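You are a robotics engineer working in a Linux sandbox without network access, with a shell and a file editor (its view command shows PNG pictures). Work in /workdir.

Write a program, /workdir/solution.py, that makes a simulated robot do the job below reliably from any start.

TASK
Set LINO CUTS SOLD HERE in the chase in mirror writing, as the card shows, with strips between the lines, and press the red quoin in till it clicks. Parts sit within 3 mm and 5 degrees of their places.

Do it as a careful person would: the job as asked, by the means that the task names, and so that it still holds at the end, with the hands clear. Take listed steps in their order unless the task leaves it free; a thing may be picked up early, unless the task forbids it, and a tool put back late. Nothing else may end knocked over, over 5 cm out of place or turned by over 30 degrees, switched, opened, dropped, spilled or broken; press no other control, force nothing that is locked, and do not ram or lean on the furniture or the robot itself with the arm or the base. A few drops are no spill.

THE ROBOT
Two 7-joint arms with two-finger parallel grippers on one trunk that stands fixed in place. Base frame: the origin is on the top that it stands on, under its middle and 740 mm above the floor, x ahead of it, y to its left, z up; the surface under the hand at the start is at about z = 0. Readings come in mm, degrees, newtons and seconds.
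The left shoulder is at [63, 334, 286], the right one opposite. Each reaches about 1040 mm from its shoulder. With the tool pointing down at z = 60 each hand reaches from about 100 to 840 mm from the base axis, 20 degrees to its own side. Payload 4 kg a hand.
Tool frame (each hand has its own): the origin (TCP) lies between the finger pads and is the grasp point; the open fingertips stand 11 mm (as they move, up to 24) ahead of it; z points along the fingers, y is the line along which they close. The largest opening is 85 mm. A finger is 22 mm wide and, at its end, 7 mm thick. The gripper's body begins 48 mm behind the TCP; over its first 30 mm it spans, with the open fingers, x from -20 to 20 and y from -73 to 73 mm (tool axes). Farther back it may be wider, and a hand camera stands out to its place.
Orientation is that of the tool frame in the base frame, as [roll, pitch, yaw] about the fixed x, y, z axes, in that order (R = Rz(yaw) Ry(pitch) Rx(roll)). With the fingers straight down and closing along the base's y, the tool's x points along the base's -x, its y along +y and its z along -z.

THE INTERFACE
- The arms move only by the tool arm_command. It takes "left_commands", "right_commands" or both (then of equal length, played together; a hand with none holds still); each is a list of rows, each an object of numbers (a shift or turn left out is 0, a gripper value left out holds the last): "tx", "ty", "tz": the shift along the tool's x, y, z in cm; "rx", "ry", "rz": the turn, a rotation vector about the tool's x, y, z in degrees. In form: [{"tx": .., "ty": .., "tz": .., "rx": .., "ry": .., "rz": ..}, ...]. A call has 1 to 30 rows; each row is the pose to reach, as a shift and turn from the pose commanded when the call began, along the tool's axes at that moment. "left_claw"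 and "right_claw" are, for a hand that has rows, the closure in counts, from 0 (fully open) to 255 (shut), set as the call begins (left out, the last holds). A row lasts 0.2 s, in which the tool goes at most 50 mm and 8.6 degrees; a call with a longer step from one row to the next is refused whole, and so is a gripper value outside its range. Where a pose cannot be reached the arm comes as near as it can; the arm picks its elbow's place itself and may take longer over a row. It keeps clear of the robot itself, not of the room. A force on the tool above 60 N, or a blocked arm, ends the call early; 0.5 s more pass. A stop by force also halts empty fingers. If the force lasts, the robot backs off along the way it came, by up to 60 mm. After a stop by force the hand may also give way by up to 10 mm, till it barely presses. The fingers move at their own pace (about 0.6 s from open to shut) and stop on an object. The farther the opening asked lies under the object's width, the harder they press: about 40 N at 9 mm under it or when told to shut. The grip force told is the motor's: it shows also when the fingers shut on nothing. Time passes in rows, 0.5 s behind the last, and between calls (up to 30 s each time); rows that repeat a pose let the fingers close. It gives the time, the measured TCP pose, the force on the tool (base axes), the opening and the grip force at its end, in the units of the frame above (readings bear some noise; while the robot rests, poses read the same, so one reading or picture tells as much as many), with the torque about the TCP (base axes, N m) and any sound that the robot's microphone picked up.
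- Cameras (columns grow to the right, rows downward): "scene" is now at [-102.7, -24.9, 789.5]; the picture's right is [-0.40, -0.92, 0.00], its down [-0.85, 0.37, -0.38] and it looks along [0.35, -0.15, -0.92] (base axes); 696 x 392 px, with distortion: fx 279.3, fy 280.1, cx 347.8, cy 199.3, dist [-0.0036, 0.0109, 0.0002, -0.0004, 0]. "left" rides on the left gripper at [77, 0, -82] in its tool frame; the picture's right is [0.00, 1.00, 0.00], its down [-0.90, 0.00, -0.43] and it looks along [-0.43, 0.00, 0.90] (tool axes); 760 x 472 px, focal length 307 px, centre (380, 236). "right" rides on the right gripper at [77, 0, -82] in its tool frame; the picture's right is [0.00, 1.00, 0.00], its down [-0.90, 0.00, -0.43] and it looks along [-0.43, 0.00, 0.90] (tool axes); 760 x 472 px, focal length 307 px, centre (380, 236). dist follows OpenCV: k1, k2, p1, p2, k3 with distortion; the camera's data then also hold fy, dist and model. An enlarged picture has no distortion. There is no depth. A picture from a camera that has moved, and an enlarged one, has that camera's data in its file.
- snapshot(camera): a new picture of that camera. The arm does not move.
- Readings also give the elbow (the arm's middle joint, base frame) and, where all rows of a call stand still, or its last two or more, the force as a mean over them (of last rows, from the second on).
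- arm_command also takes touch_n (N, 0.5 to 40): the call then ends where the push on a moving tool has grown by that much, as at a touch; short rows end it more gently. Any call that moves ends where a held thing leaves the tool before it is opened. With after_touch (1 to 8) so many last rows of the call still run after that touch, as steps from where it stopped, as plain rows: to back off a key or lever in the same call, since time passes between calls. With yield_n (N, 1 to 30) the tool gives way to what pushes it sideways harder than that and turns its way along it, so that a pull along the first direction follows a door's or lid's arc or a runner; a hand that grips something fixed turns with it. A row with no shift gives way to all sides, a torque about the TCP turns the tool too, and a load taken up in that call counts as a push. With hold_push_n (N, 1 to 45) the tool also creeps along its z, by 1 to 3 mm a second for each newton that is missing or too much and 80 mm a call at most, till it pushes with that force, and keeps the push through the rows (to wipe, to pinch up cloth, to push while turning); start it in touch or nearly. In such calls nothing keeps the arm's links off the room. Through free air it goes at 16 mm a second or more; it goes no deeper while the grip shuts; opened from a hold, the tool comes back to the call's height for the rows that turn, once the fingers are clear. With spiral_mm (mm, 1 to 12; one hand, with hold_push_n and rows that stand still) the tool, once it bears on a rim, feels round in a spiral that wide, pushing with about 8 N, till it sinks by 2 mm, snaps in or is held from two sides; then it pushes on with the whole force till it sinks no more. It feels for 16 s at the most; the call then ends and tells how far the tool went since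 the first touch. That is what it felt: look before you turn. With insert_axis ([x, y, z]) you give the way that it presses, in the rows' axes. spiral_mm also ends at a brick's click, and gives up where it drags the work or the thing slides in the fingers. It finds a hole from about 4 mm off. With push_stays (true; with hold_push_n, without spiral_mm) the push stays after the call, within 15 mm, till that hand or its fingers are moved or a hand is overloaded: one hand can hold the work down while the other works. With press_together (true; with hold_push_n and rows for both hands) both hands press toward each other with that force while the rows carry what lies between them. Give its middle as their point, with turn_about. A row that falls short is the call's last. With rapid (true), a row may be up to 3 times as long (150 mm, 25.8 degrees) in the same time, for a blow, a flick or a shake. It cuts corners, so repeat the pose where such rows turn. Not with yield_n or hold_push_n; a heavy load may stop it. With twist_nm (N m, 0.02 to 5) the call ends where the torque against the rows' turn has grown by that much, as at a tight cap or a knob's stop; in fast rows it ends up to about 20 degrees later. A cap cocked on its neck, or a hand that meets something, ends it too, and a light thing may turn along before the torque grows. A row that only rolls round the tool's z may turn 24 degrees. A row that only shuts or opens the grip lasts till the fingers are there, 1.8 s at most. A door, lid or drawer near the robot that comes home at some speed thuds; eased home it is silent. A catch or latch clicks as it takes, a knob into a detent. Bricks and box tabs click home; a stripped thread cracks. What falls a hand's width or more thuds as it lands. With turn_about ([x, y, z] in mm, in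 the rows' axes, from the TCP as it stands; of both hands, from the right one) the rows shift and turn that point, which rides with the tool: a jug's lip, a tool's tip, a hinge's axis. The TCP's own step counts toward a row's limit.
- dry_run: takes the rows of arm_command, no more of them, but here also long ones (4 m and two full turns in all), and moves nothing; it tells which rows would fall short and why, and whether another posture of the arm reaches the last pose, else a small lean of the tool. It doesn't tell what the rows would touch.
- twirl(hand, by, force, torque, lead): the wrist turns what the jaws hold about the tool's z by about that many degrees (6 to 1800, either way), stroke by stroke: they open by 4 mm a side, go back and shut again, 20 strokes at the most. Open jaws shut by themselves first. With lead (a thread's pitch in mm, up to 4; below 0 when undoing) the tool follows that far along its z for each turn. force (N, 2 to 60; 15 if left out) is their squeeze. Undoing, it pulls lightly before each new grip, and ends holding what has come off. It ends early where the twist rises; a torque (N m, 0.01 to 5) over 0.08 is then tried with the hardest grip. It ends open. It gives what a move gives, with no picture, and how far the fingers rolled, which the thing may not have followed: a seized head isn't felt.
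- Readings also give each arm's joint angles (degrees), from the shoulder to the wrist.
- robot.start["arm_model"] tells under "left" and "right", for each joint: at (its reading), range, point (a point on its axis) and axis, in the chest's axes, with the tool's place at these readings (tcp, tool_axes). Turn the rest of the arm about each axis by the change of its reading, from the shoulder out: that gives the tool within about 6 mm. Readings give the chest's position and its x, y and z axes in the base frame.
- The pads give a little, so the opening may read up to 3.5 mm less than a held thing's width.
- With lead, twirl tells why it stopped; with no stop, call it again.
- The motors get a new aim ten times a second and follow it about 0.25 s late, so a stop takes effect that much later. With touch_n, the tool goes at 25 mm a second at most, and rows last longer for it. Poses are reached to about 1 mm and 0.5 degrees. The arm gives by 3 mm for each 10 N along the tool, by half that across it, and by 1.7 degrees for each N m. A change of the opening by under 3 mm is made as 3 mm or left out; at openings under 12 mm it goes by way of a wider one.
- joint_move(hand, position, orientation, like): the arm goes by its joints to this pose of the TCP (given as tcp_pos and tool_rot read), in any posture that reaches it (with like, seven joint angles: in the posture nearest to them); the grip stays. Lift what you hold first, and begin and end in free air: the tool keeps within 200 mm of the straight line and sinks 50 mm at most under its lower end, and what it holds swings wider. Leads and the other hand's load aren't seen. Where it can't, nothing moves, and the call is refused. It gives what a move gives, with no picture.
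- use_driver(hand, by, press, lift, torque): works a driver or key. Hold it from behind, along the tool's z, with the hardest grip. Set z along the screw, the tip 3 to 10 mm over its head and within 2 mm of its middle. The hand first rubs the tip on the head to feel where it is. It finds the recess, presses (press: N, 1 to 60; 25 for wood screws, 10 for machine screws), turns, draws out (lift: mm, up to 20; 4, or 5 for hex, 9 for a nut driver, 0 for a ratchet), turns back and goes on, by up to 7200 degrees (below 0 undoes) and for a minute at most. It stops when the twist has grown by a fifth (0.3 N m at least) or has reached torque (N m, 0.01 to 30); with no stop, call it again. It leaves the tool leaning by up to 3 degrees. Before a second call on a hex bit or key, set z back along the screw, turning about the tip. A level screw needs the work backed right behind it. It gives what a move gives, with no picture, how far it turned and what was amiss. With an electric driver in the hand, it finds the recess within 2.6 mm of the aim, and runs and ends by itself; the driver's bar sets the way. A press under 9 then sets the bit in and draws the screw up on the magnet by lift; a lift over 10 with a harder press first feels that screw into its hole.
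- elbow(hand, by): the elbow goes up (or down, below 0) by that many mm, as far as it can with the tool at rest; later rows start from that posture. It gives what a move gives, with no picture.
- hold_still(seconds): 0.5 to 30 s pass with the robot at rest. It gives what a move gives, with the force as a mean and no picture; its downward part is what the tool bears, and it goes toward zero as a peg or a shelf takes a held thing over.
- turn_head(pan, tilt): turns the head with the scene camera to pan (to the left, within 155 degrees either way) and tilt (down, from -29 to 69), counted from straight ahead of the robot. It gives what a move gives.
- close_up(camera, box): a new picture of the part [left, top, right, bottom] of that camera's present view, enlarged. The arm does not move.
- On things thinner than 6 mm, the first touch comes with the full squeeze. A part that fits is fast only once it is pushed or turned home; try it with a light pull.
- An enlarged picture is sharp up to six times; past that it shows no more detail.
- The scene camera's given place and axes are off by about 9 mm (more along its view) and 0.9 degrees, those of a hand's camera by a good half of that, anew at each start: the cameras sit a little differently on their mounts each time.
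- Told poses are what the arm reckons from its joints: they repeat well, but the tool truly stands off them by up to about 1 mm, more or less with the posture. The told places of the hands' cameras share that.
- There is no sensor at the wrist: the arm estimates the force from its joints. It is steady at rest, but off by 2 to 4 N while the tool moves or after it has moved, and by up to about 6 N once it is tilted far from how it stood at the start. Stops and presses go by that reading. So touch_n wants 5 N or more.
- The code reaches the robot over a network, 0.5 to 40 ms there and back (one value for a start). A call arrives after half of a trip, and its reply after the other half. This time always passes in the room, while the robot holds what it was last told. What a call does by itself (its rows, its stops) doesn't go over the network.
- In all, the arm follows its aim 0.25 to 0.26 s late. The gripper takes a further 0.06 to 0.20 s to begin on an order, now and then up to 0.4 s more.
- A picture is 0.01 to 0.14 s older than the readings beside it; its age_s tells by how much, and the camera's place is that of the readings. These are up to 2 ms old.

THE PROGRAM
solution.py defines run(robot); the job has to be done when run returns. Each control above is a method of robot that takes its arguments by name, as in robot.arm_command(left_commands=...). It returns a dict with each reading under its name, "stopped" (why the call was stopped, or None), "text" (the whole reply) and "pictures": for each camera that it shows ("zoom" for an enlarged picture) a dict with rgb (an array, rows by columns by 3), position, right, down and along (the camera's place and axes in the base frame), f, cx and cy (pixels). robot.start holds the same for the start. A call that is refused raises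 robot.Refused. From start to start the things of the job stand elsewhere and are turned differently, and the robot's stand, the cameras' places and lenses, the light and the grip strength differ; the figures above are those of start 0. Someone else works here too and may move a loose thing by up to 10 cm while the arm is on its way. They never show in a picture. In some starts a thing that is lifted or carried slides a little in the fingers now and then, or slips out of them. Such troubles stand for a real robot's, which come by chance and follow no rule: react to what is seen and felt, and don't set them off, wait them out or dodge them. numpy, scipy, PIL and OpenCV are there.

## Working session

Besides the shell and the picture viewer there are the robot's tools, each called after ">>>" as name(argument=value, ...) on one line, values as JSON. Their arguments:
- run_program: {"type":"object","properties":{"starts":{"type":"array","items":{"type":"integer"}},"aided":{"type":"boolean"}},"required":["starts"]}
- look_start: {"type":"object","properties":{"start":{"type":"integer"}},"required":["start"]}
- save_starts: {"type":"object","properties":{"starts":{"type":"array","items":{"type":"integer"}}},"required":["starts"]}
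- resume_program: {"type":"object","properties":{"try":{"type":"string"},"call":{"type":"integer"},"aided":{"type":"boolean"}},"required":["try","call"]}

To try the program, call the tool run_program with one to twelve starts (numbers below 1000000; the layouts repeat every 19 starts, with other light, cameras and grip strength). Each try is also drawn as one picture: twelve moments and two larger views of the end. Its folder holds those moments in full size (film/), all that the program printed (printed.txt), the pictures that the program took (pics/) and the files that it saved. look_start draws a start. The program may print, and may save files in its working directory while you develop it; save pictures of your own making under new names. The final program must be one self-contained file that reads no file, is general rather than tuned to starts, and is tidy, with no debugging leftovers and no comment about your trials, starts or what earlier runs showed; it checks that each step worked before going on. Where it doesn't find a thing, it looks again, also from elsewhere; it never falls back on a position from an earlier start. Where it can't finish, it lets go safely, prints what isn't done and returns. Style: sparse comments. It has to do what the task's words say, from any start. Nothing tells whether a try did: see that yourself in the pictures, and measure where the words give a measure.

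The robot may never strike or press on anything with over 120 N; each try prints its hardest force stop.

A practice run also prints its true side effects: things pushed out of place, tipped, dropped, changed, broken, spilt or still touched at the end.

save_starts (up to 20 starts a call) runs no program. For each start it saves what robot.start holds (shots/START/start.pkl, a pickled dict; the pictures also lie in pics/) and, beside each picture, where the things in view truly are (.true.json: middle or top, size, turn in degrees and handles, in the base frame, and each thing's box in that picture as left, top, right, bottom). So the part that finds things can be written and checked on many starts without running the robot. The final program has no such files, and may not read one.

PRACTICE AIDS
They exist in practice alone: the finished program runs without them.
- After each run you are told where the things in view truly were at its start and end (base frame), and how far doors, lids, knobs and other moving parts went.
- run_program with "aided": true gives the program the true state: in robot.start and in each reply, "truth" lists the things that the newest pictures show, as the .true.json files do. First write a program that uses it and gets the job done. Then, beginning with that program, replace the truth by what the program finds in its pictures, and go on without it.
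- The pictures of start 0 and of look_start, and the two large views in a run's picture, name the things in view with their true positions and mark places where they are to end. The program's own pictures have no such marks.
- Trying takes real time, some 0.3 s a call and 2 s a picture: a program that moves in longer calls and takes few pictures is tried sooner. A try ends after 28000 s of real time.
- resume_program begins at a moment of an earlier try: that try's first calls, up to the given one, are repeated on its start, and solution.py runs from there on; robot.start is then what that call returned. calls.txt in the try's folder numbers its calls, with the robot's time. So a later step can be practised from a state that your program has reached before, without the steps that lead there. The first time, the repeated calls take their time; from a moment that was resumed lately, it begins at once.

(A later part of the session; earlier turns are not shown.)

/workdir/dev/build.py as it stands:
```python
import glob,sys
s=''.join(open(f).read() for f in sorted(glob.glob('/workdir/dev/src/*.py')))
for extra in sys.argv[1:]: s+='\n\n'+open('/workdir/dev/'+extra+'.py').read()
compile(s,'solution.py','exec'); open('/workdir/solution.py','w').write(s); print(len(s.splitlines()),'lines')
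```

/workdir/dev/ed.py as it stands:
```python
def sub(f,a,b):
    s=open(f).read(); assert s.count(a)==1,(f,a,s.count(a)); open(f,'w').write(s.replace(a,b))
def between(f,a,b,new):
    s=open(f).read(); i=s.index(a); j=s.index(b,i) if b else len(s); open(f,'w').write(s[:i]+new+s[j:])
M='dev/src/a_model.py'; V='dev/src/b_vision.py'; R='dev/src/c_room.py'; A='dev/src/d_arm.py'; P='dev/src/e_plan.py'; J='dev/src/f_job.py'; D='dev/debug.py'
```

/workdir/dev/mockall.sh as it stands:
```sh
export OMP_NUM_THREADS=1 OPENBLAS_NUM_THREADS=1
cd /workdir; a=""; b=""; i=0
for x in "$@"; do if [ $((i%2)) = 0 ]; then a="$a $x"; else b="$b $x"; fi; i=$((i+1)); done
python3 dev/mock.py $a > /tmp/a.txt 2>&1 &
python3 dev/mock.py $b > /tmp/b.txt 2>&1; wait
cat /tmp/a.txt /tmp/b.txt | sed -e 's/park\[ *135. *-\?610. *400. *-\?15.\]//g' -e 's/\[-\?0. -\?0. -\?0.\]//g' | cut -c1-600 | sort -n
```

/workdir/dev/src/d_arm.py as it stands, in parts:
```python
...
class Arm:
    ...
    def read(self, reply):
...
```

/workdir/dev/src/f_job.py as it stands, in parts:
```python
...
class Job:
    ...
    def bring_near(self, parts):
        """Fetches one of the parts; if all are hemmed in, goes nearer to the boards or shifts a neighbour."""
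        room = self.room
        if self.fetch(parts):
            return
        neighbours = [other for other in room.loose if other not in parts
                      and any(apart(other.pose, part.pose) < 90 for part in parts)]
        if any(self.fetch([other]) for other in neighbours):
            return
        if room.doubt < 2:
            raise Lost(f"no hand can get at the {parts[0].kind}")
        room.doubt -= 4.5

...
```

```bash
cd /workdir; cat > /tmp/e.py <<'EOF'
exec(open('dev/ed.py').read())
sub(J,"if room.doubt < 2:","if room.doubt < 0:")
EOF
python3 /tmp/e.py; mkdir -p dev/oldworld2; mv dev/world*.pkl dev/oldworld2/; time bash dev/mockall.sh $(seq 0 18)
```

```text
0   park[164. 716. 380. -15.] park[ 164. -716.  380.   15.] cal5 cal5 lL/10 lL lI/10 lI rN/10 rN lO ls rC rU lT rS rs rS rO rO rL/20 rL rD rs - lE lR lE rq | rows 2973 calls 336 cpu 31
1  [ 0. 30.  0.] park[164. 716. 380. -15.] park[ 164. -716.  380.   15.] cal5 cal5 rL rI lN lO ls rC/22 rC lU rT/10 rT rS rs rS/10 rS rO rL rD ls lH lE - - lq/30 lq | rows 2758 calls 303 cpu 23
2  [ 0. 30.  0.] park[311. 475. 400. -60.] park[ 164. -716.  380.   15.] cal5 cal5 lL rI rN rO rs rC rU rT rS ls lS lO/30 lO rL/20 rL rD rs rs - rE rR - - | rows 2574 calls 347 cpu 15
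3   park[164. 716. 380. -15.] park[ 164. -716.  380.   15.] cal5 cal5 - - rN rO/20 lO ls lC lU rT lS ls lS/20 lS rO/10 lO - rD ls lH/10 lH lE lR - rq lq/45 lq | rows 2892 calls 313 cpu 40
4   park[164. 716. 380. -15.] park[ 164. -716.  380.   15.] cal5 cal5 rL lI lN rO ls lC/10 lC lU rT rS ls rS/10 lS rO lO rL/10 lL lD ls/10 ls - lE lR - rq lq | rows 3107 calls 344 cpu 33
5   park[164. 716. 380. -15.] park[ 164. -716.  380.   15.] cal5 cal5 rL - rN rO rs rC/10 rC lU - lS ls lS rO lO rL/10 lL - rs ls rH/10 lH rE lE lR - rq lq | rows 3046 calls 335 cpu 34
6  [ -0. -60.   0.] park[164. 716. 380. -15.] park[ 164. -716.  380.   15.] cal5 cal5 rL rI lN lO ls lC/10 lC lU rT lS rs rS/10 rS rO lL lD ls rH rE - - rq | rows 2622 calls 288 cpu 18
7   park[164. 716. 380. -15.] park[ 164. -716.  380.   15.] cal5 cal5 rL rI lN lO rs lC rU/10 rU rT rS rs rS lO/30 rO lL rD/10 rD ls - rE - - lq/30 lq | rows 2861 calls 312 cpu 22
8   park[164. 716. 380. -15.] park[ 164. -716.  380.   15.] cal5 cal5 lL/10 lL rO/14 rI/14 rI rN/10 rN rO ls lC lU rT/20 rT rS ls lS lO/40 lO - rD ls lH lE lR - lq/45 lq | rows 3084 calls 350 cpu 42
9  [-30.   0.   0.]  park[ 164. -716.  380.   15.] cal5 cal5 rL lI lN lO ls rC rC rU rT/20 rT rS rs lS lO/40 lO rL rD rs - rE - - lq | rows 2706 calls 297 cpu 18
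10  [-30.  60.   0.] park[164. 716. 380. -15.] park[ 164. -716.  380.   15.] cal5 cal5 rL rI lN lN lO ls lC rU lT/10 lT lS rs rS lO/20 rO rL/20 rL rD ls - - - - lq/30 lq | rows 2866 calls 305 cpu 25
11   park[164. 716. 380. -15.] park[ 164. -716.  380.   15.] cal5 cal5 rL rI rN rO rs rC rU lT/10 lT lS ls rS/10 lS rO/20 lO lL lD rs - rE - - lq/45 lq | rows 2548 calls 289 cpu 22
12  [ 0. 30.  0.] park[311. 475. 400. -60.] park[ 164. -716.  380.   15.] cal5 cal5 rL lI lN rO rs lC rU rT rS rs rS rO/30 rO lL/30 lL lD ls lH lE lR - - | rows 2486 calls 355 cpu 16
13   park[164. 716. 380. -15.] park[ 164. -716.  380.   15.] cal5 cal5 rL rI lN rO rs lC/10 rC rU rT rS rs lS rO lL rD ls - rE lR - rq | rows 2747 calls 289 cpu 13
14  [ 0. 30.  0.] park[164. 716. 380. -15.] park[ 164. -716.  380.   15.] cal5 cal5 lL lI lN rO rs rC lU lT rT rS rs lS lO lL/10 rL lD/10 rD rs - rE - - rq/6 | rows 2758 calls 298 cpu 22
15   park[164. 716. 380. -15.] park[ 164. -716.  380.   15.] cal5 cal5 rL lI lN rO rs lC/10 lC lU lT rS rs rS lO/10 lO - lD ls lH rE/10 lE lR - lq/45 lq | rows 2730 calls 310 cpu 26
16  [-0. 90. -0.] park[164. 716. 380. -15.] park[ 164. -716.  380.   15.] cal5 cal5 rL lI rN rO rs lC lU lT lS ls - lO/10 rO rL rD rs rH rE lR - rq/30 rq | rows 2620 calls 287 cpu 17
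17  [ 0. 30.  0.]  park[ 164. -716.  380.   15.] cal5 cal5 lL rI/20 rI rN rO rs lC lU rT/40 rT rS rs rS rO lL lL rD/10 rD ls rH lE lR - lL lq/14 lq | rows 3253 calls 365 cpu 38
18   park[164. 716. 380. -15.] park[ 164. -716.  380.   15.] cal5 cal5 lL rI lN/20 lN rO rs lC/20 lC rU rT rS/20 rS rs lS/30 lS rO rL/10 rL rD rs lH lE - lE rq/45 lq | rows 3375 calls 368 cpu 41
real	4m54.441s
user	9m6.824s
sys	0m5.419s
```

```bash
cd /workdir; python3 dev/build.py debug; cp -r dev/src dev/src_019
```

```text
1833 lines
```

>>> run_program(starts=[5,6,8,11,14,15,16,19,20,21,22,28])

```text
start 5: the program ran to its end; ended at 1203 s after 628 calls; force stops 0; side effects: none; picture: runs/019_start5/film.png
truly, at the start (base frame, mm): type chase middle [326.0, -312.0, 9.0], turned -94.0 degrees; letter l block middle [245.0, -458.0, 12.0], turned 52.0 degrees; letter n block middle [257.0, -3.0, 12.0], turned 76.0 degrees; letter o block middle [448.0, -457.0, 12.0], turned -44.0 degrees; spacing strip middle [411.0, -139.0, 6.0], turned 52.0 degrees; letter c block middle [115.0, -32.0, 12.0], turned -60.0 degrees; letter u block middle [251.0, -176.0, 12.0], turned 84.0 degrees; letter s block middle [241.0, 69.0, 12.0], turned -89.0 degrees; spacing strip middle [399.0, 43.0, 6.0], turned 132.0 degrees; letter s block middle [347.0, -40.0, 12.0], turned 68.0 degrees; letter o block middle [439.0, -513.0, 12.0], turned 58.0 degrees; letter l block middle [466.0, -587.0, 12.0], turned 79.0 degrees; spacing strip middle [379.0, -451.0, 6.0], turned -85.0 degrees; letter h block middle [315.0, -427.0, 12.0], turned 3.0 degrees; letter e block middle [356.0, -680.0, 12.0], turned 130.0 degrees; letter r block middle [458.0, -48.0, 12.0], turned -166.0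 degrees
truly, at the end (base frame, mm): type chase middle [326.0, -313.0, 9.0], turned -94.0 degrees; letter l block middle [388.0, -355.0, 18.0], turned -94.0 degrees; letter i block middle [389.0, -335.0, 18.0], turned -94.0 degrees; letter n block middle [391.0, -311.0, 18.0], turned -94.0 degrees; letter o block middle [298.0, -325.0, 18.0], turned 86.0 degrees; spacing strip middle [322.0, -313.0, 12.0], turned -94.0 degrees; letter c block middle [342.0, -352.0, 18.0], turned -94.0 degrees; letter u block middle [344.0, -325.0, 18.0], turned -94.0 degrees; letter t block middle [346.0, -299.0, 18.0], turned -94.0 degrees; letter s block middle [296.0, -350.0, 18.0], turned 86.0 degrees; spacing strip middle [367.0, -316.0, 12.0], turned -94.0 degrees; letter s block middle [347.0, -275.0, 18.0], turned -94.0 degrees; letter o block middle [393.0, -281.0, 18.0], turned -94.0 degrees; letter l block middle [299.0, -299.0, 18.0], turned -94.0 degrees; letter d block middle [301.0, -274.0, 18.0], turned -94.0 degrees; spacing strip middle [276.0, -310.0, 12.0], turned 86.0 degrees
Done: the lines are set and the quoin has clicked in.
calls 628, 1110 s

start 6: the program ran to its end; ended at 1126 s after 591 calls; force stops 0; side effects: none; picture: runs/019_start6/film.png
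truly, at the start (base frame, mm): type chase middle [326.0, 126.0, 9.0], turned -80.0 degrees; letter l block middle [199.0, -295.0, 12.0], turned 135.0 degrees; letter i block middle [146.0, -92.0, 12.0], turned -107.0 degrees; letter n block middle [381.0, 481.0, 12.0], turned 161.0 degrees; letter o block middle [297.0, -207.0, 12.0], turned 112.0 degrees; spacing strip middle [392.0, 270.0, 6.0], turned -150.0 degrees; letter c block middle [277.0, 374.0, 12.0], turned -151.0 degrees; letter u block middle [424.0, 365.0, 12.0], turned 12.0 degrees; letter t block middle [134.0, -15.0, 12.0], turned -172.0 degrees; letter s block middle [496.0, 450.0, 12.0], turned 18.0 degrees; spacing strip middle [373.0, 379.0, 6.0], turned -81.0 degrees; letter s block middle [197.0, 299.0, 12.0], turned -95.0 degrees; letter o block middle [372.0, -298.0, 12.0], turned 4.0 degrees; letter l block middle [429.0, -142.0, 12.0], turned -169.0 degrees; letter d block middle [269.0, -136.0, 12.0], turned -37.0 degrees; spacing strip middle [284.0, -44.0, 6.0], turned -17.0 degrees
truly, at the end (base frame, mm): type chase middle [327.0, 126.0, 9.0], turned -80.0 degrees; letter l block middle [297.0, 132.0, 18.0], turned -80.0 degrees; letter i block middle [393.0, 118.0, 18.0], turned 100.0 degrees; letter n block middle [389.0, 142.0, 18.0], turned -80.0 degrees; letter o block middle [384.0, 172.0, 18.0], turned -80.0 degrees; spacing strip middle [322.0, 125.0, 12.0], turned 100.0 degrees; letter c block middle [351.0, 91.0, 18.0], turned -80.0 degrees; letter u block middle [346.0, 117.0, 18.0], turned -80.0 degrees; letter t block middle [342.0, 144.0, 18.0], turned -80.0 degrees; letter s block middle [338.0, 167.0, 18.0], turned -80.0 degrees; spacing strip middle [277.0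, 117.0, 12.0], turned 100.0 degrees; letter s block middle [306.0, 82.0, 18.0], turned -80.0 degrees; letter o block middle [302.0, 107.0, 18.0], turned -80.0 degrees; letter l block middle [396.0, 99.0, 18.0], turned -80.0 degrees; letter d block middle [293.0, 157.0, 18.0], turned -80.0 degrees; spacing strip middle [367.0, 132.0, 12.0], turned 100.0 degrees
Trying again: the I met something on its way in.
Trying again: the R slipped out of the fingers.
Done: the lines are set and the quoin has clicked in.
calls 591, 1047 s

start 8: the program ran to its end; ended at 462 s after 236 calls; force stops 0; side effects: none; picture: runs/019_start8/film.png
truly, at the start (base frame, mm): type chase middle [300.0, -138.0, 9.0], turned -88.0 degrees; letter i block middle [545.0, -381.0, 12.0], turned 59.0 degrees; letter n block middle [159.0, 141.0, 12.0], turned 72.0 degrees; letter o block middle [499.0, -328.0, 12.0], turned -75.0 degrees; spacing strip middle [414.0, 2.0, 6.0], turned -94.0 degrees; letter c block middle [140.0, 41.0, 12.0], turned 157.0 degrees; letter u block middle [357.0, -13.0, 12.0], turned 77.0 degrees; letter t block middle [189.0, -435.0, 12.0], turned 53.0 degrees; letter s block middle [334.0, 277.0, 12.0], turned -144.0 degrees; spacing strip middle [409.0, 138.0, 6.0], turned -80.0 degrees; letter s block middle [200.0, -254.0, 12.0], turned 92.0 degrees; letter o block middle [75.0, -232.0, 12.0], turned 12.0 degrees; letter l block middle [443.0, -297.0, 12.0], turned 91.0 degrees; letter d block middle [368.0, -371.0, 12.0], turned 24.0 degrees; spacing strip middle [260.0, -358.0, 6.0], turned -76.0 degrees; letter h block middle [313.0, -253.0, 12.0], turned 137.0 degrees
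truly, at the end (base frame, mm): type chase middle [300.0, -138.0, 9.0], turned -88.0 degrees; letter l block middle [136.0, -424.0, 12.0], turned -159.0 degrees; letter i block middle [545.0, -381.0, 12.0], turned 59.0 degrees; letter n block middle [159.0, 141.0, 12.0], turned 72.0 degrees; letter o block middle [275.0, -25.0, 12.0], turned 135.0 degrees; spacing strip middle [414.0, 2.0, 6.0], turned -94.0 degrees; letter c block middle [140.0, 41.0, 12.0], turned 157.0 degrees; letter u block middle [357.0, -13.0, 12.0], turned 77.0 degrees; letter t block middle [189.0, -435.0, 12.0], turned 53.0 degrees; letter s block middle [334.0, 277.0, 12.0], turned -144.0 degrees; spacing strip middle [409.0, 138.0, 6.0], turned -80.0 degrees; letter s block middle [200.0, -254.0, 12.0], turned 92.0 degrees; letter o block middle [75.0, -232.0, 12.0], turned 12.0 degrees; letter l block middle [366.0, -174.0, 18.0], turned -88.0 degrees; letter d block middle [368.0, -371.0, 12.0], turned 24.0 degrees; spacing strip middle [260.0, -358.0, 6.0], turned -76.0 degrees
Not done: too many tries have failed. Not in place: I, N, O, strip, C, U, T, S, strip, S, O, L, D, strip, H, E, R, E, quoin.
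calls 236, 474 s

start 11: the program ran to its end; ended at 873 s after 491 calls; force stops 0; side effects: none; picture: runs/019_start11/film.png
truly, at the start (base frame, mm): type chase middle [316.0, -100.0, 9.0], turned -90.0 degrees; letter l block middle [155.0, 5.0, 12.0], turned -91.0 degrees; letter i block middle [305.0, -450.0, 12.0], turned 156.0 degrees; letter n block middle [445.0, 11.0, 12.0], turned 97.0 degrees; letter o block middle [353.0, -298.0, 12.0], turned 44.0 degrees; spacing strip middle [359.0, 52.0, 6.0], turned -55.0 degrees; letter c block middle [262.0, 93.0, 12.0], turned -98.0 degrees; letter u block middle [383.0, 146.0, 12.0], turned 178.0 degrees; letter t block middle [162.0, -270.0, 12.0], turned -123.0 degrees; letter s block middle [463.0, 166.0, 12.0], turned -89.0 degrees; spacing strip middle [276.0, 210.0, 6.0], turned -178.0 degrees; letter s block middle [139.0, 259.0, 12.0], turned -93.0 degrees; letter o block middle [213.0, -472.0, 12.0], turned -69.0 degrees; letter l block middle [434.0, -201.0, 12.0], turned -39.0 degrees; letter d block middle [201.0, -219.0, 12.0], turned -84.0 degrees; spacing strip middle [289.0, -249.0, 6.0], turned -92.0 degrees
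truly, at the end (base frame, mm): type chase middle [316.0, -100.0, 9.0], turned -90.0 degrees; letter l block middle [289.0, -89.0, 18.0], turned -90.0 degrees; letter i block middle [381.0, -119.0, 18.0], turned -90.0 degrees; letter n block middle [381.0, -95.0, 18.0], turned -90.0 degrees; letter o block middle [381.0, -64.0, 18.0], turned -90.0 degrees; spacing strip middle [358.0, -101.0, 12.0], turned 90.0 degrees; letter c block middle [335.0, -138.0, 18.0], turned -90.0 degrees; letter u block middle [335.0, -112.0, 18.0], turned -90.0 degrees; letter t block middle [335.0, -85.0, 18.0], turned -90.0 degrees; letter s block middle [335.0, -62.0, 18.0], turned 90.0 degrees; spacing strip middle [266.0, -101.0, 12.0], turned 90.0 degrees; letter s block middle [289.0, -140.0, 18.0], turned -90.0 degrees; letter o block middle [289.0, -115.0, 18.0], turned 90.0 degrees; letter l block middle [381.0, -139.0, 18.0], turned -90.0 degrees; letter d block middle [289.0, -64.0, 18.0], turned -90.0 degrees; spacing strip middle [312.0, -101.0, 12.0], turned -90.0 degrees
Done: the lines are set and the quoin has clicked in.
calls 491, 833 s

start 14: the program ran to its end; ended at 1211 s after 634 calls; force stops 0; side effects: none; picture: runs/019_start14/film.png
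truly, at the start (base frame, mm): type chase middle [266.0, 150.0, 9.0], turned -90.0 degrees; letter l block middle [180.0, -117.0, 12.0], turned 114.0 degrees; letter i block middle [235.0, -120.0, 12.0], turned 131.0 degrees; letter n block middle [317.0, 390.0, 12.0], turned 147.0 degrees; letter o block middle [256.0, -242.0, 12.0], turned 110.0 degrees; spacing strip middle [324.0, 280.0, 6.0], turned -124.0 degrees; letter c block middle [200.0, -8.0, 12.0], turned 73.0 degrees; letter u block middle [281.0, 551.0, 12.0], turned 129.0 degrees; letter t block middle [398.0, -146.0, 12.0], turned 96.0 degrees; letter s block middle [419.0, 318.0, 12.0], turned 125.0 degrees; spacing strip middle [322.0, 467.0, 6.0], turned 145.0 degrees; letter s block middle [239.0, 262.0, 12.0], turned 155.0 degrees; letter o block middle [228.0, 40.0, 12.0], turned -82.0 degrees; letter l block middle [114.0, -24.0, 12.0], turned -99.0 degrees; letter d block middle [154.0, -181.0, 12.0], turned 83.0 degrees; spacing strip middle [278.0, -36.0, 6.0], turned -98.0 degrees
truly, at the end (base frame, mm): type chase middle [266.0, 150.0, 9.0], turned -90.0 degrees; letter l block middle [331.0, 111.0, 18.0], turned -90.0 degrees; letter i block middle [331.0, 131.0, 18.0], turned -90.0 degrees; letter n block middle [331.0, 155.0, 18.0], turned -90.0 degrees; letter o block middle [239.0, 135.0, 18.0], turned -90.0 degrees; spacing strip middle [308.0, 150.0, 12.0], turned -90.0 degrees; letter c block middle [285.0, 112.0, 18.0], turned -90.0 degrees; letter u block middle [285.0, 138.0, 18.0], turned -90.0 degrees; letter t block middle [285.0, 165.0, 18.0], turned -90.0 degrees; letter s block middle [239.0, 110.0, 18.0], turned -90.0 degrees; spacing strip middle [216.0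, 150.0, 12.0], turned -90.0 degrees; letter s block middle [285.0, 189.0, 18.0], turned -90.0 degrees; letter o block middle [331.0, 186.0, 18.0], turned -90.0 degrees; letter l block middle [239.0, 161.0, 18.0], turned -90.0 degrees; letter d block middle [239.0, 187.0, 18.0], turned -90.0 degrees; spacing strip middle [262.0, 150.0, 12.0], turned 90.0 degrees
Trying again: the I met something on its way in.
Trying again: the I does not sit well in the fingers.
Done: the lines are set and the quoin has clicked in.
calls 634, 1107 s

start 15: the program ran to its end; ended at 1715 s after 874 calls; force stops 0; side effects: none; picture: runs/019_start15/film.png
truly, at the start (base frame, mm): type chase middle [340.0, -153.0, 9.0], turned -90.0 degrees; letter i block middle [226.0, -257.0, 12.0], turned -148.0 degrees; letter n block middle [266.0, 2.0, 12.0], turned 138.0 degrees; letter o block middle [248.0, -376.0, 12.0], turned -44.0 degrees; spacing strip middle [361.0, 31.0, 6.0], turned -102.0 degrees; letter c block middle [119.0, -127.0, 12.0], turned 79.0 degrees; letter u block middle [223.0, 61.0, 12.0], turned -102.0 degrees; letter t block middle [444.0, -273.0, 12.0], turned -120.0 degrees; letter s block middle [174.0, 134.0, 12.0], turned 152.0 degrees; spacing strip middle [382.0, 175.0, 6.0], turned 60.0 degrees; letter s block middle [205.0, 257.0, 12.0], turned -124.0 degrees; letter o block middle [331.0, -567.0, 12.0], turned 122.0 degrees; letter l block middle [457.0, -52.0, 12.0], turned -48.0 degrees; letter d block middle [345.0, -263.0, 12.0], turned 19.0 degrees; spacing strip middle [393.0, -289.0, 6.0], turned -93.0 degrees; letter h block middle [442.0, 36.0, 12.0], turned 80.0 degrees
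truly, at the end (base frame, mm): type chase middle [340.0, -154.0, 9.0], turned -90.0 degrees; letter l block middle [312.0, -142.0, 18.0], turned -90.0 degrees; letter i block middle [405.0, -172.0, 18.0], turned -90.0 degrees; letter n block middle [404.0, -148.0, 18.0], turned -90.0 degrees; letter o block middle [313.0, -168.0, 18.0], turned 90.0 degrees; spacing strip middle [381.0, -154.0, 12.0], turned 90.0 degrees; letter c block middle [359.0, -191.0, 18.0], turned -90.0 degrees; letter u block middle [359.0, -165.0, 18.0], turned -90.0 degrees; letter t block middle [358.0, -138.0, 18.0], turned -90.0 degrees; letter s block middle [358.0, -115.0, 18.0], turned -90.0 degrees; spacing strip middle [335.0, -154.0, 12.0], turned -90.0 degrees; letter s block middle [313.0, -193.0, 18.0], turned 90.0 degrees; letter o block middle [404.0, -118.0, 18.0], turned -90.0 degrees; letter l block middle [405.0, -192.0, 18.0], turned -90.0 degrees; letter d block middle [312.0, -117.0, 18.0], turned -90.0 degrees; spacing strip middle [289.0, -154.0, 12.0], turned 90.0 degrees
Trying again: the I does not sit in its place.
Trying again: the I does not sit in its place.
Trying again: the E slipped out of the fingers.
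Done: the lines are set and the quoin has clicked in.
calls 874, 1577 s

start 16: the program ran to its end; ended at 1012 s after 548 calls; force stops 0; side effects: none; picture: runs/019_start16/film.png
truly, at the start (base frame, mm): type chase middle [321.0, 138.0, 9.0], turned -97.0 degrees; letter l block middle [190.0, -42.0, 12.0], turned 82.0 degrees; letter i block middle [230.0, -139.0, 12.0], turned 22.0 degrees; letter n block middle [288.0, 293.0, 12.0], turned 9.0 degrees; letter o block middle [315.0, -339.0, 12.0], turned 2.0 degrees; spacing strip middle [360.0, 318.0, 6.0], turned -100.0 degrees; letter c block middle [307.0, 464.0, 12.0], turned -170.0 degrees; letter u block middle [459.0, 261.0, 12.0], turned -40.0 degrees; letter t block middle [188.0, -193.0, 12.0], turned -129.0 degrees; spacing strip middle [437.0, 434.0, 6.0], turned 55.0 degrees; letter s block middle [321.0, 403.0, 12.0], turned -71.0 degrees; letter o block middle [117.0, -139.0, 12.0], turned -111.0 degrees; letter l block middle [285.0, -31.0, 12.0], turned -18.0 degrees; letter d block middle [370.0, -292.0, 12.0], turned -179.0 degrees; spacing strip middle [432.0, -38.0, 6.0], turned 177.0 degrees; letter h block middle [234.0, 363.0, 12.0], turned -91.0 degrees
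truly, at the end (base frame, mm): type chase middle [321.0, 138.0, 9.0], turned -97.0 degrees; letter l block middle [295.0, 153.0, 18.0], turned -97.0 degrees; letter i block middle [383.0, 112.0, 18.0], turned -97.0 degrees; letter n block middle [385.0, 136.0, 18.0], turned -97.0 degrees; letter o block middle [389.0, 166.0, 18.0], turned 83.0 degrees; spacing strip middle [270.0, 144.0, 12.0], turned -97.0 degrees; letter c block middle [335.0, 98.0, 18.0], turned -97.0 degrees; letter u block middle [338.0, 125.0, 18.0], turned -97.0 degrees; letter t block middle [341.0, 151.0, 18.0], turned -97.0 degrees; letter s block middle [289.0, 102.0, 18.0], turned -97.0 degrees; spacing strip middle [316.0, 138.0, 12.0], turned -97.0 degrees; letter s block middle [343.0, 174.0, 18.0], turned 83.0 degrees; letter o block middle [292.0, 127.0, 18.0], turned 83.0 degrees; letter l block middle [380.0, 93.0, 18.0], turned -97.0 degrees; letter d block middle [298.0, 179.0, 18.0], turned -97.0 degrees; spacing strip middle [362.0, 133.0, 12.0], turned -97.0 degrees
Trying again: the fingers did not close squarely on the I.
Done: the lines are set and the quoin has clicked in.
calls 548, 949 s

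start 19: the program ran to its end; ended at 963 s after 525 calls; force stops 0; side effects: none; picture: runs/019_start19/film.png
truly, at the start (base frame, mm): type chase middle [247.0, -77.0, 9.0], turned -95.0 degrees; letter l block middle [176.0, -346.0, 12.0], turned -63.0 degrees; letter i block middle [137.0, -196.0, 12.0], turned 11.0 degrees; letter n block middle [124.0, 182.0, 12.0], turned -32.0 degrees; letter o block middle [290.0, -315.0, 12.0], turned -100.0 degrees; spacing strip middle [322.0, 67.0, 6.0], turned 34.0 degrees; letter c block middle [187.0, 132.0, 12.0], turned -141.0 degrees; letter u block middle [247.0, 195.0, 12.0], turned 163.0 degrees; letter t block middle [353.0, -313.0, 12.0], turned -9.0 degrees; letter s block middle [300.0, 253.0, 12.0], turned -160.0 degrees; spacing strip middle [381.0, 151.0, 6.0], turned -170.0 degrees; letter s block middle [178.0, 75.0, 12.0], turned -136.0 degrees; letter o block middle [488.0, -319.0, 12.0], turned 8.0 degrees; letter l block middle [243.0, -437.0, 12.0], turned 101.0 degrees; letter d block middle [314.0, -370.0, 12.0], turned -176.0 degrees; spacing strip middle [391.0, -228.0, 6.0], turned -62.0 degrees
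truly, at the end (base frame, mm): type chase middle [247.0, -77.0, 9.0], turned -95.0 degrees; letter l block middle [308.0, -121.0, 18.0], turned -95.0 degrees; letter i block middle [309.0, -101.0, 18.0], turned -95.0 degrees; letter n block middle [311.0, -77.0, 18.0], turned -95.0 degrees; letter o block middle [314.0, -46.0, 18.0], turned 85.0 degrees; spacing strip middle [242.0, -77.0, 12.0], turned -95.0 degrees; letter c block middle [262.0, -116.0, 18.0], turned -95.0 degrees; letter u block middle [264.0, -90.0, 18.0], turned -95.0 degrees; letter t block middle [266.0, -63.0, 18.0], turned -95.0 degrees; letter s block middle [216.0, -114.0, 18.0], turned 85.0 degrees; spacing strip middle [196.0, -73.0, 12.0], turned 85.0 degrees; letter s block middle [268.0, -40.0, 18.0], turned 85.0 degrees; letter o block middle [218.0, -89.0, 18.0], turned -95.0 degrees; letter l block middle [220.0, -63.0, 18.0], turned -95.0 degrees; letter d block middle [222.0, -38.0, 18.0], turned -95.0 degrees; spacing strip middle [288.0, -81.0, 12.0], turned -95.0 degrees
Done: the lines are set and the quoin has clicked in.
calls 525, 951 s

start 20: the program ran to its end; ended at 1006 s after 531 calls; force stops 0; side effects: none; picture: runs/019_start20/film.png
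truly, at the start (base frame, mm): type chase middle [323.0, 96.0, 9.0], turned 91.0 degrees; letter l block middle [227.0, 324.0, 12.0], turned 35.0 degrees; letter i block middle [433.0, -51.0, 12.0], turned -5.0 degrees; letter n block middle [425.0, 336.0, 12.0], turned 13.0 degrees; letter o block middle [212.0, -244.0, 12.0], turned 71.0 degrees; spacing strip middle [347.0, 273.0, 6.0], turned -112.0 degrees; letter c block middle [65.0, 203.0, 12.0], turned 103.0 degrees; letter u block middle [425.0, 419.0, 12.0], turned 140.0 degrees; letter t block middle [160.0, 127.0, 12.0], turned -85.0 degrees; letter s block middle [148.0, 226.0, 12.0], turned 73.0 degrees; spacing strip middle [355.0, 432.0, 6.0], turned -75.0 degrees; letter s block middle [197.0, -3.0, 12.0], turned -165.0 degrees; letter o block middle [145.0, -20.0, 12.0], turned -158.0 degrees; letter l block middle [458.0, -120.0, 12.0], turned -24.0 degrees; letter d block middle [435.0, -210.0, 12.0], turned -37.0 degrees; spacing strip middle [335.0, -63.0, 6.0], turned -100.0 degrees
truly, at the end (base frame, mm): type chase middle [323.0, 96.0, 9.0], turned 91.0 degrees; letter l block middle [350.0, 84.0, 18.0], turned 91.0 degrees; letter i block middle [258.0, 113.0, 18.0], turned -89.0 degrees; letter n block middle [258.0, 89.0, 18.0], turned 91.0 degrees; letter o block middle [259.0, 59.0, 18.0], turned 91.0 degrees; spacing strip middle [327.0, 96.0, 12.0], turned -89.0 degrees; letter c block middle [304.0, 133.0, 18.0], turned 91.0 degrees; letter u block middle [304.0, 107.0, 18.0], turned 91.0 degrees; letter t block middle [305.0, 80.0, 18.0], turned 91.0 degrees; letter s block middle [350.0, 135.0, 18.0], turned 91.0 degrees; spacing strip middle [373.0, 97.0, 12.0], turned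 -89.0 degrees; letter s block middle [305.0, 57.0, 18.0], turned 91.0 degrees; letter o block middle [350.0, 110.0, 18.0], turned -89.0 degrees; letter l block middle [258.0, 133.0, 18.0], turned 91.0 degrees; letter d block middle [351.0, 59.0, 18.0], turned 91.0 degrees; spacing strip middle [281.0, 95.0, 12.0], turned -89.0 degrees
Trying again: the right hand finds no free way.
Trying again: the right arm cannot get out of the way.
Trying again: the right arm cannot get out of the way.
Trying again: the right arm cannot get out of the way.
Trying again: the right arm cannot get out of the way.
Trying again: the right arm cannot get out of the way.
Trying again: the right arm cannot get out of the way.
Trying again: the right arm cannot get out of the way.
Trying again: the right arm cannot get out of the way.
Trying again: the right arm cannot get out of the way.
Trying again: the right arm cannot get out of the way.
Trying again: the right arm cannot get out of the way.
Trying again: the right arm cannot get out of the way.
Trying again: the right arm cannot get out of the way.
Trying again: the right arm cannot get out of the way.
Trying again: the right arm cannot get out of the way.
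Trying again: the right arm cannot get out of the way.
Trying again: the right arm cannot get out of the way.
Trying again: the right arm cannot get out of the way.
Trying again: the right arm cannot get out of the way.
Trying again: the right arm cannot get out of the way.
Trying again: the right arm cannot get out of the way.
Trying again: the right arm cannot get out of the way.
Trying again: the right arm cannot get out of the way.
Trying again: the right arm cannot get out of the way.
Trying again: the right arm cannot get out of the way.
Trying again: the right arm cannot get out of the way.
Trying again: the right arm cannot get out of the way.
Trying again: the right arm cannot get out of the way.
Not done: too many tries have failed. Not in place: quoin.
calls 531, 1910 s

start 21: the program ran to its end; ended at 1035 s after 621 calls; force stops 0; side effects: none; picture: runs/019_start21/film.png
truly, at the start (base frame, mm): type chase middle [507.0, 3.0, 9.0], turned -1.0 degrees; letter l block middle [632.0, 167.0, 12.0], turned 145.0 degrees; letter i block middle [713.0, -114.0, 12.0], turned -79.0 degrees; letter n block middle [344.0, -52.0, 12.0], turned -114.0 degrees; letter o block middle [734.0, -189.0, 12.0], turned 120.0 degrees; spacing strip middle [367.0, 68.0, 6.0], turned 11.0 degrees; letter c block middle [371.0, 144.0, 12.0], turned 125.0 degrees; letter u block middle [366.0, 9.0, 12.0], turned 147.0 degrees; letter t block middle [662.0, -155.0, 12.0], turned -171.0 degrees; letter s block middle [270.0, -6.0, 12.0], turned 120.0 degrees; spacing strip middle [156.0, 107.0, 6.0], turned 136.0 degrees; letter s block middle [238.0, -74.0, 12.0], turned -12.0 degrees; letter o block middle [892.0, 84.0, 12.0], turned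 157.0 degrees; letter l block middle [788.0, 1.0, 12.0], turned 15.0 degrees; letter d block middle [644.0, 24.0, 12.0], turned 34.0 degrees; spacing strip middle [647.0, 91.0, 6.0], turned 19.0 degrees
truly, at the end (base frame, mm): type chase middle [507.0, 3.0, 9.0], turned -1.0 degrees; letter l block middle [547.0, 66.0, 18.0], turned -1.0 degrees; letter i block middle [527.0, 67.0, 18.0], turned 179.0 degrees; letter n block middle [503.0, 67.0, 18.0], turned 179.0 degrees; letter o block middle [472.0, 68.0, 18.0], turned -1.0 degrees; spacing strip middle [508.0, 44.0, 12.0], turned -1.0 degrees; letter c block middle [545.0, 20.0, 18.0], turned -1.0 degrees; letter u block middle [519.0, 21.0, 18.0], turned -1.0 degrees; letter t block middle [492.0, 21.0, 18.0], turned -1.0 degrees; letter s block middle [468.0, 22.0, 18.0], turned 179.0 degrees; spacing strip middle [507.0, -2.0, 12.0], turned -1.0 degrees; letter s block middle [546.0, -26.0, 18.0], turned 179.0 degrees; letter o block middle [521.0, -25.0, 18.0], turned 179.0 degrees; letter l block middle [495.0, -25.0, 18.0], turned -1.0 degrees; letter d block middle [470.0, -24.0, 18.0], turned -1.0 degrees; spacing strip middle [506.0, -48.0, 12.0], turned -1.0 degrees
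Done: the lines are set and the quoin has clicked in.
calls 621, 990 s

start 22: the program ran to its end; ended at 1177 s after 606 calls; force stops 0; side effects: none; picture: runs/019_start22/film.png
truly, at the start (base frame, mm): type chase middle [329.0, -248.0, 9.0], turned -90.0 degrees; letter n block middle [147.0, -66.0, 12.0], turned 152.0 degrees; letter o block middle [435.0, -381.0, 12.0], turned -89.0 degrees; spacing strip middle [420.0, -92.0, 6.0], turned 97.0 degrees; letter c block middle [331.0, -117.0, 12.0], turned 22.0 degrees; letter u block middle [176.0, 75.0, 12.0], turned -164.0 degrees; letter t block middle [88.0, -618.0, 12.0], turned 79.0 degrees; letter s block middle [186.0, 6.0, 12.0], turned -165.0 degrees; spacing strip middle [376.0, 38.0, 6.0], turned -120.0 degrees; letter s block middle [113.0, -178.0, 12.0], turned -134.0 degrees; letter o block middle [244.0, -430.0, 12.0], turned -86.0 degrees; letter d block middle [347.0, -506.0, 12.0], turned -78.0 degrees; spacing strip middle [287.0, -353.0, 6.0], turned -163.0 degrees; letter h block middle [149.0, -283.0, 12.0], turned -88.0 degrees; letter r block middle [252.0, -82.0, 12.0], turned -62.0 degrees; letter e block middle [459.0, 98.0, 12.0], turned -126.0 degrees
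truly, at the end (base frame, mm): type chase middle [329.0, -248.0, 9.0], turned -90.0 degrees; letter l block middle [301.0, -236.0, 18.0], turned -90.0 degrees; letter i block middle [393.0, -266.0, 18.0], turned 90.0 degrees; letter n block middle [393.0, -242.0, 18.0], turned -90.0 degrees; letter o block middle [393.0, -212.0, 18.0], turned 90.0 degrees; spacing strip middle [370.0, -248.0, 12.0], turned 90.0 degrees; letter c block middle [348.0, -286.0, 18.0], turned -90.0 degrees; letter u block middle [347.0, -259.0, 18.0], turned -90.0 degrees; letter t block middle [347.0, -233.0, 18.0], turned -90.0 degrees; letter s block middle [347.0, -209.0, 18.0], turned -90.0 degrees; spacing strip middle [324.0, -248.0, 12.0], turned 90.0 degrees; letter s block middle [302.0, -287.0, 18.0], turned 90.0 degrees; letter o block middle [301.0, -262.0, 18.0], turned 90.0 degrees; letter l block middle [394.0, -286.0, 18.0], turned -90.0 degrees; letter d block middle [301.0, -211.0, 18.0], turned -90.0 degrees; spacing strip middle [278.0, -249.0, 12.0], turned 90.0 degrees
Done: the lines are set and the quoin has clicked in.
calls 606, 1129 s

start 28: the program ran to its end; ended at 995 s after 551 calls; force stops 0; side effects: none; picture: runs/019_start28/film.png
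truly, at the start (base frame, mm): type chase middle [496.0, 29.0, 9.0], turned 10.0 degrees; letter l block middle [569.0, -186.0, 12.0], turned 107.0 degrees; letter i block middle [715.0, 83.0, 12.0], turned -42.0 degrees; letter n block middle [326.0, -132.0, 12.0], turned -122.0 degrees; letter o block middle [917.0, 71.0, 12.0], turned -129.0 degrees; spacing strip middle [340.0, 65.0, 6.0], turned -7.0 degrees; letter c block middle [279.0, 228.0, 12.0], turned -105.0 degrees; letter u block middle [290.0, 134.0, 12.0], turned 136.0 degrees; letter t block middle [808.0, -107.0, 12.0], turned -39.0 degrees; letter s block middle [123.0, 48.0, 12.0], turned -132.0 degrees; spacing strip middle [162.0, 93.0, 6.0], turned 1.0 degrees; letter s block middle [298.0, -39.0, 12.0], turned 113.0 degrees; letter o block middle [660.0, 60.0, 12.0], turned -180.0 degrees; letter l block middle [640.0, -161.0, 12.0], turned 149.0 degrees; letter d block middle [728.0, -88.0, 12.0], turned 61.0 degrees; spacing strip middle [681.0, -11.0, 6.0], turned 34.0 degrees
truly, at the end (base frame, mm): type chase middle [496.0, 29.0, 9.0], turned 10.0 degrees; letter l block middle [523.0, 99.0, 18.0], turned 10.0 degrees; letter i block middle [503.0, 95.0, 18.0], turned -170.0 degrees; letter n block middle [480.0, 91.0, 18.0], turned -170.0 degrees; letter o block middle [515.0, 4.0, 18.0], turned 10.0 degrees; spacing strip middle [489.0, 69.0, 12.0], turned -170.0 degrees; letter c block middle [530.0, 53.0, 18.0], turned 10.0 degrees; letter u block middle [504.0, 49.0, 18.0], turned 10.0 degrees; letter t block middle [478.0, 44.0, 18.0], turned 10.0 degrees; letter s block middle [540.0, 8.0, 18.0], turned -170.0 degrees; spacing strip middle [497.0, 24.0, 12.0], turned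 10.0 degrees; letter s block middle [455.0, 40.0, 18.0], turned -170.0 degrees; letter o block middle [450.0, 86.0, 18.0], turned -170.0 degrees; letter l block middle [489.0, -1.0, 18.0], turned 10.0 degrees; letter d block middle [465.0, -5.0, 18.0], turned 10.0 degrees; spacing strip middle [505.0, -21.0, 12.0], turned 10.0 degrees
Done: the lines are set and the quoin has clicked in.
calls 551, 945 s
```

```bash
cd /workdir; grep -vE "^\[[0-9]+ [0-9]+s\]     " runs/019_start8/log.txt | cut -c1-220 | sed -n 8,60p
```

```text
[45 101s] search ['L', 'I', 'N', 'O', 'strip', 'C', 'U', 'T', 'S', 'D', 'H', 'E', 'R', 'quoin']
[45 101s] look_around scene
[54 122s] identify_stray quoin [ 420.5 -522.    12. ]
[54 122s] identify_stray -> quoin [ 418.5 -503.7   11.   -68. ] slant 90
[54 122s] identify_stray quoin [ 198.5 -156.    12. ]
[54 122s] look_around -> 19 E(257,-476,-85) T(189,-440,54) I(546,-382,59) D(370,-373,24) O(501,-329,105) L(445,-298,91) S(200,-255,93) H(314,-254,137) O(74,-234,12) U(359,-11,78) C(140,44,157) E(250,106,61) N(159,146,73)
[58 129s] look_around right
[60 135s] look_around -> 20 E(257,-476,-85) T(189,-437,53) I(546,-382,59) D(370,-373,24) O(501,-329,105) L(445,-298,91) S(200,-255,92) H(314,-254,137) O(74,-233,12) U(359,-11,78) C(139,42,157) E(248,104,62) N(159,146,73)
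[60 135s] approach right L [ 444.6 -298.2    0.    91.5] tool [ 445. -300.   37.   91.    0.    0.] open 40
[64 142s] approach -> True [ 442.5 -296.1    0.    91.6]
[67 146s] place L
[68 147s]   HELD first L [ 0.31 -0.28  0.    0.    0.    0.02] [0.91]
[74 156s]   HELD later L [ 0.17  0.    0.35  0.   -0.25  0.04] [0.79, 0.8, 0.31, 0.29, 0.34, 0.35, 0.35, 0.31]
[79 163s]   SET L [-0.21 -0.07  0.14] 0.64 
[79 163s] fetch I
[84 174s] fetch O
[85 180s] approach right O [ 499.2 -326.8    0.   104.4] tool [ 501. -330.   32.  -62.    9.    5.] open 54
[87 185s] approach -> True [ 499.5 -328.4    0.   105.2]
[90 188s] put_down 
[100 212s] put_down -> [275. -25.   0. -60.] slant 0
[100 212s] fetch I
[104 222s] fetch I
[105 228s] fetch I
[106 235s] fetch I
[107 241s] fetch I
[108 246s] approach right I [ 545.1 -382.3    0.    60.1] tool [ 543. -373.   34.   76.  -22.   -4.] open 54
[112 252s] look_around right
[113 254s] look_around -> 18 E(257,-476,-85) T(189,-437,53) D(367,-372,25) S(200,-255,92) H(311,-251,137) O(74,-233,12) U(359,-11,78) C(139,42,157) E(248,104,62) N(159,146,73) R(427,241,104) S(336,283,37) strip(261,-359,
[113 254s] approach -> False [ 545.1 -382.3    0.    60.1]
[113 254s] search ['I']
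[116 259s] look_around scene
[118 261s] look_around -> 19 E(257,-476,-85) T(189,-437,53) D(367,-372,25) S(200,-255,92) H(311,-251,137) O(74,-233,12) U(359,-11,78) C(139,42,157) E(248,104,62) N(159,146,73) R(427,241,104) S(336,283,37) strip(261,-359,
[118 261s] fetch I
[119 265s] approach right I [ 545.9 -382.5    0.    59. ] tool [ 544. -374.   34.   75.  -22.   -4.] open 54
[122 271s] look_around right
[123 272s] look_around -> 18 E(257,-476,-85) T(189,-437,53) D(367,-372,25) S(200,-255,92) H(311,-251,137) O(74,-233,12) U(359,-11,78) C(139,42,157) E(248,104,62) N(159,146,73) R(427,241,104) S(336,283,37) strip(261,-359,
[123 272s] approach -> False [ 545.9 -382.5    0.    59. ]
[123 272s] search ['I']
[126 277s] look_around scene
[128 279s] look_around -> 19 E(257,-476,-85) T(189,-437,53) D(367,-372,25) S(200,-255,92) H(311,-251,137) O(74,-233,12) U(359,-11,78) C(139,42,157) E(248,104,62) N(159,146,73) R(427,241,104) S(336,283,37) strip(261,-359,
[128 279s] fetch I
[129 284s] approach right I [ 545.9 -382.5    0.    59. ] tool [ 544. -374.   34.   75.  -22.   -4.] open 54
[132 290s] look_around right
[133 291s] look_around -> 18 E(257,-476,-85) T(189,-437,53) D(367,-372,25) S(200,-255,92) H(311,-251,137) O(74,-233,12) U(359,-11,78) C(139,42,157) E(248,104,62) N(159,146,73) R(427,241,104) S(336,283,37) strip(261,-359,
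[133 291s] approach -> False [ 545.9 -382.5    0.    59. ]
[133 291s] search ['I']
[136 296s] look_around scene
[138 297s] look_around -> 19 E(257,-476,-85) T(189,-437,53) D(367,-372,25) S(200,-255,92) H(311,-251,137) O(74,-233,12) U(359,-11,78) C(139,42,157) E(248,104,62) N(159,146,73) R(427,241,104) S(336,283,37) strip(261,-359,
[138 298s] fetch I
[139 302s] approach right I [ 545.9 -382.5    0.    59. ] tool [ 544. -374.   34.   75.  -22.   -4.] open 54
[142 308s] look_around right
[143 309s] look_around -> 18 E(257,-476,-85) T(189,-437,53) D(367,-372,25) S(200,-255,92) H(311,-251,137) O(74,-233,12) U(359,-11,78) C(139,42,157) E(248,104,62) N(159,146,73) R(427,241,104) S(336,283,37) strip(261,-359,
[143 309s] approach -> False [ 545.9 -382.5    0.    59. ]
```

```bash
cd /workdir; grep -n "no free way" runs/019_start20/log.txt; grep -B32 -A3 "no free way" runs/019_start20/log.txt | cut -c1-260; grep "get_bearings ->" runs/019_start20/log.txt
```

```text
563:[531 927s] PRINT Trying again: the right hand finds no free way.
[503 862s]   HELD first E [ 0.01 -0.26  0.    0.   -0.   -1.38] [0.78]
[504 864s]     r 5  [350.0, -24.0, 79.6] [179.8, 0.1, -91.3] F [-0.2, 0.4, 0.5] gap 30.0 q [  55   33   12  110  -11   38 -127] 
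[505 866s]     r 10  [399.3, 54.1, 78.6] [-179.9, 0.1, -88.4] F [-1.3, 0.2, 1.9] gap 30.0 q [  55   42   12   91  -10   48 -128] 
[507 868s]   HELD later E [-0.12 -0.01 -0.23  0.03  0.14  0.01] [0.82, 0.8, 0.76, 0.49, 0.19, 0.17, 0.16, 0.16]
[508 869s]     r 3  [398.8, 54.1, 66.5] [-179.9, 0.1, -88.4] F [-0.5, 0.4, 1.5] gap 30.0 q [  55   43   11   92  -11   46 -128] 
[509 875s]     r 20 {'touch_n': 12} [396.4, 57.3, 43.2] [-179.9, 0.1, -88.4] F [1.2, 0.4, 1.4] gap 30.0 q [  56   45   11   92  -11   43 -128] 
[510 876s]     r 3 {'right_claw': 142} [396.4, 57.2, 43.0] [-179.9, 0.1, -88.4] F [0.5, 0.4, 1.2] gap 38.0 q [  56   45   11   92  -11   43 -128] 
[511 877s]     r 3  [396.1, 57.5, 65.0] [-179.9, 0.1, -88.4] F [-0.1, 0.7, 1.0] gap 38.0 q [  56   43   12   92  -11   46 -128] 
[512 878s]   SET E [-0.1  -0.42  0.27] 0.91 
[512 878s] fetch quoin
[513 879s]     r 3  [396.4, 56.8, 78.1] [-179.9, 0.1, -88.4] F [-0.6, 0.4, 1.1] gap 38.0 q [  56   42   12   91  -11   48 -128] 
[514 881s]     r 14  [271.4, -361.2, 242.0] [179.9, 0.0, -81.1] F [-1.1, 0.8, 1.4] gap 38.0 q [ 27 -11  30 128   6  62 -82] 
[515 883s]     r 13  [165.3, -716.5, 381.3] [-179.8, 0.1, -74.8] F [-0.2, 1.2, 2.3] gap 38.0 q [ 52 -26 100  81  25  94 -24] 
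[516 884s]     elbow [ 68 -14 135  81  10  89  -7] [165.6, -715.6, 381.5] 
[517 887s]     joint_move [-71  12   5  80  -1  88   1] [163.6, -716.5, 380.7] 
[518 891s] approach right quoin [ 359.6 -305.7   11.    34. ] tool [ 380. -335.   30.  124.   25.   17.] open 68
[519 895s]     r 18 {'right_claw': 52} [379.3, -334.7, 71.7] [179.6, 29.9, -56.2] F [-0.7, 0.1, -0.1] gap 68.0 q [-30  41 -18 109  -9  54 -35] 
[520 896s] approach -> True [ 361.6 -303.7   11.    34. ]
[521 897s]     r 3  [381.6, -333.3, 58.2] [-180.0, 30.3, -56.0] F [-1.0, 0.1, 0.4] gap 68.0 q [-30  43 -18 109  -9  52 -34] 
[522 898s]     r 8 {'touch_n': 8} [381.4, -333.1, 30.4] [-180.0, 30.3, -56.1] F [-0.8, 0.6, 1.1] gap 68.0 q [-30  47 -17 110  -9  49 -34] 
[523 899s]     r 3 {'right_claw': 160} [381.4, -333.1, 30.4] [-179.5, 30.0, -55.8] F [-0.5, 0.5, 0.9] gap 44.1 q [-30  47 -18 110  -9  48 -33] 
[523 899s] put_down 
[524 901s]     r 5  [381.3, -333.1, 72.9] [180.0, 30.0, -56.0] F [-0.8, 2.1, -1.1] gap 44.1 q [-30  41 -18 109 -10  54 -34] 
[525 905s]     r 18  [176.6, 61.0, 75.2] [-133.7, -15.2, 45.4] F [-1.4, 0.2, -0.9] gap 44.1 q [  1  62 -57 132   3  -2  14] 
[526 909s]     elbow [ 32  43 -10 133  86 -41 -74] [177.0, 60.6, 75.1] 
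[527 912s]     r 17  [360.0, 232.9, 77.5] [-179.6, -59.9, 119.9] F [-1.4, 1.3, -1.0] gap 44.1 q [ 32  61  -8  84 109 -56 -42] 
[528 913s]     r 4  [360.2, 233.3, 47.3] [-179.6, -59.9, 119.8] F [-1.8, 1.1, 0.1] gap 44.1 q [ 32  65  -9  83 108 -56 -39] 
[529 915s]     r 7 {'touch_n': 6} [360.3, 232.6, 35.6] [-179.4, -59.9, 119.7] F [-1.3, 1.0, 0.6] gap 44.1 q [ 32  66  -9  82 108 -55 -38] 
[530 915s]     r 3 {'right_claw': 88} [360.0, 232.7, 35.4] [-179.4, -59.9, 120.2] F [-1.7, 1.1, 0.3] gap 55.9 q [ 32  66  -9  82 108 -56 -39] 
[531 916s]     r 5  [359.4, 233.0, 74.1] [-179.4, -59.9, 120.2] F [-2.9, -0.3, -1.0] gap 55.9 q [ 33  62  -8  83 109 -57 -42] 
[531 916s] put_down -> [ 350.  250.    0. -150.] slant 0
[531 916s] approach right quoin [ 350.  250.    0. -150.] tool [ 350.  250.   48. -150.    0.    0.] open 36
[531 927s] PRINT Trying again: the right hand finds no free way.
[531 927s] take_stock 
[531 927s] empty_hand 
[531 965s] PRINT Trying again: the right arm cannot get out of the way.
[50 119s] get_bearings -> scene [-0.37 -0.08  8.02  0.05  0.67  0.14] boards {'card': array([ 490., -249.,    0.,  -91.]), 'sheet': array([510. , 201. ,   0. , -95.5])} wall [755.7  -6.6   0.  -90.5]
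```

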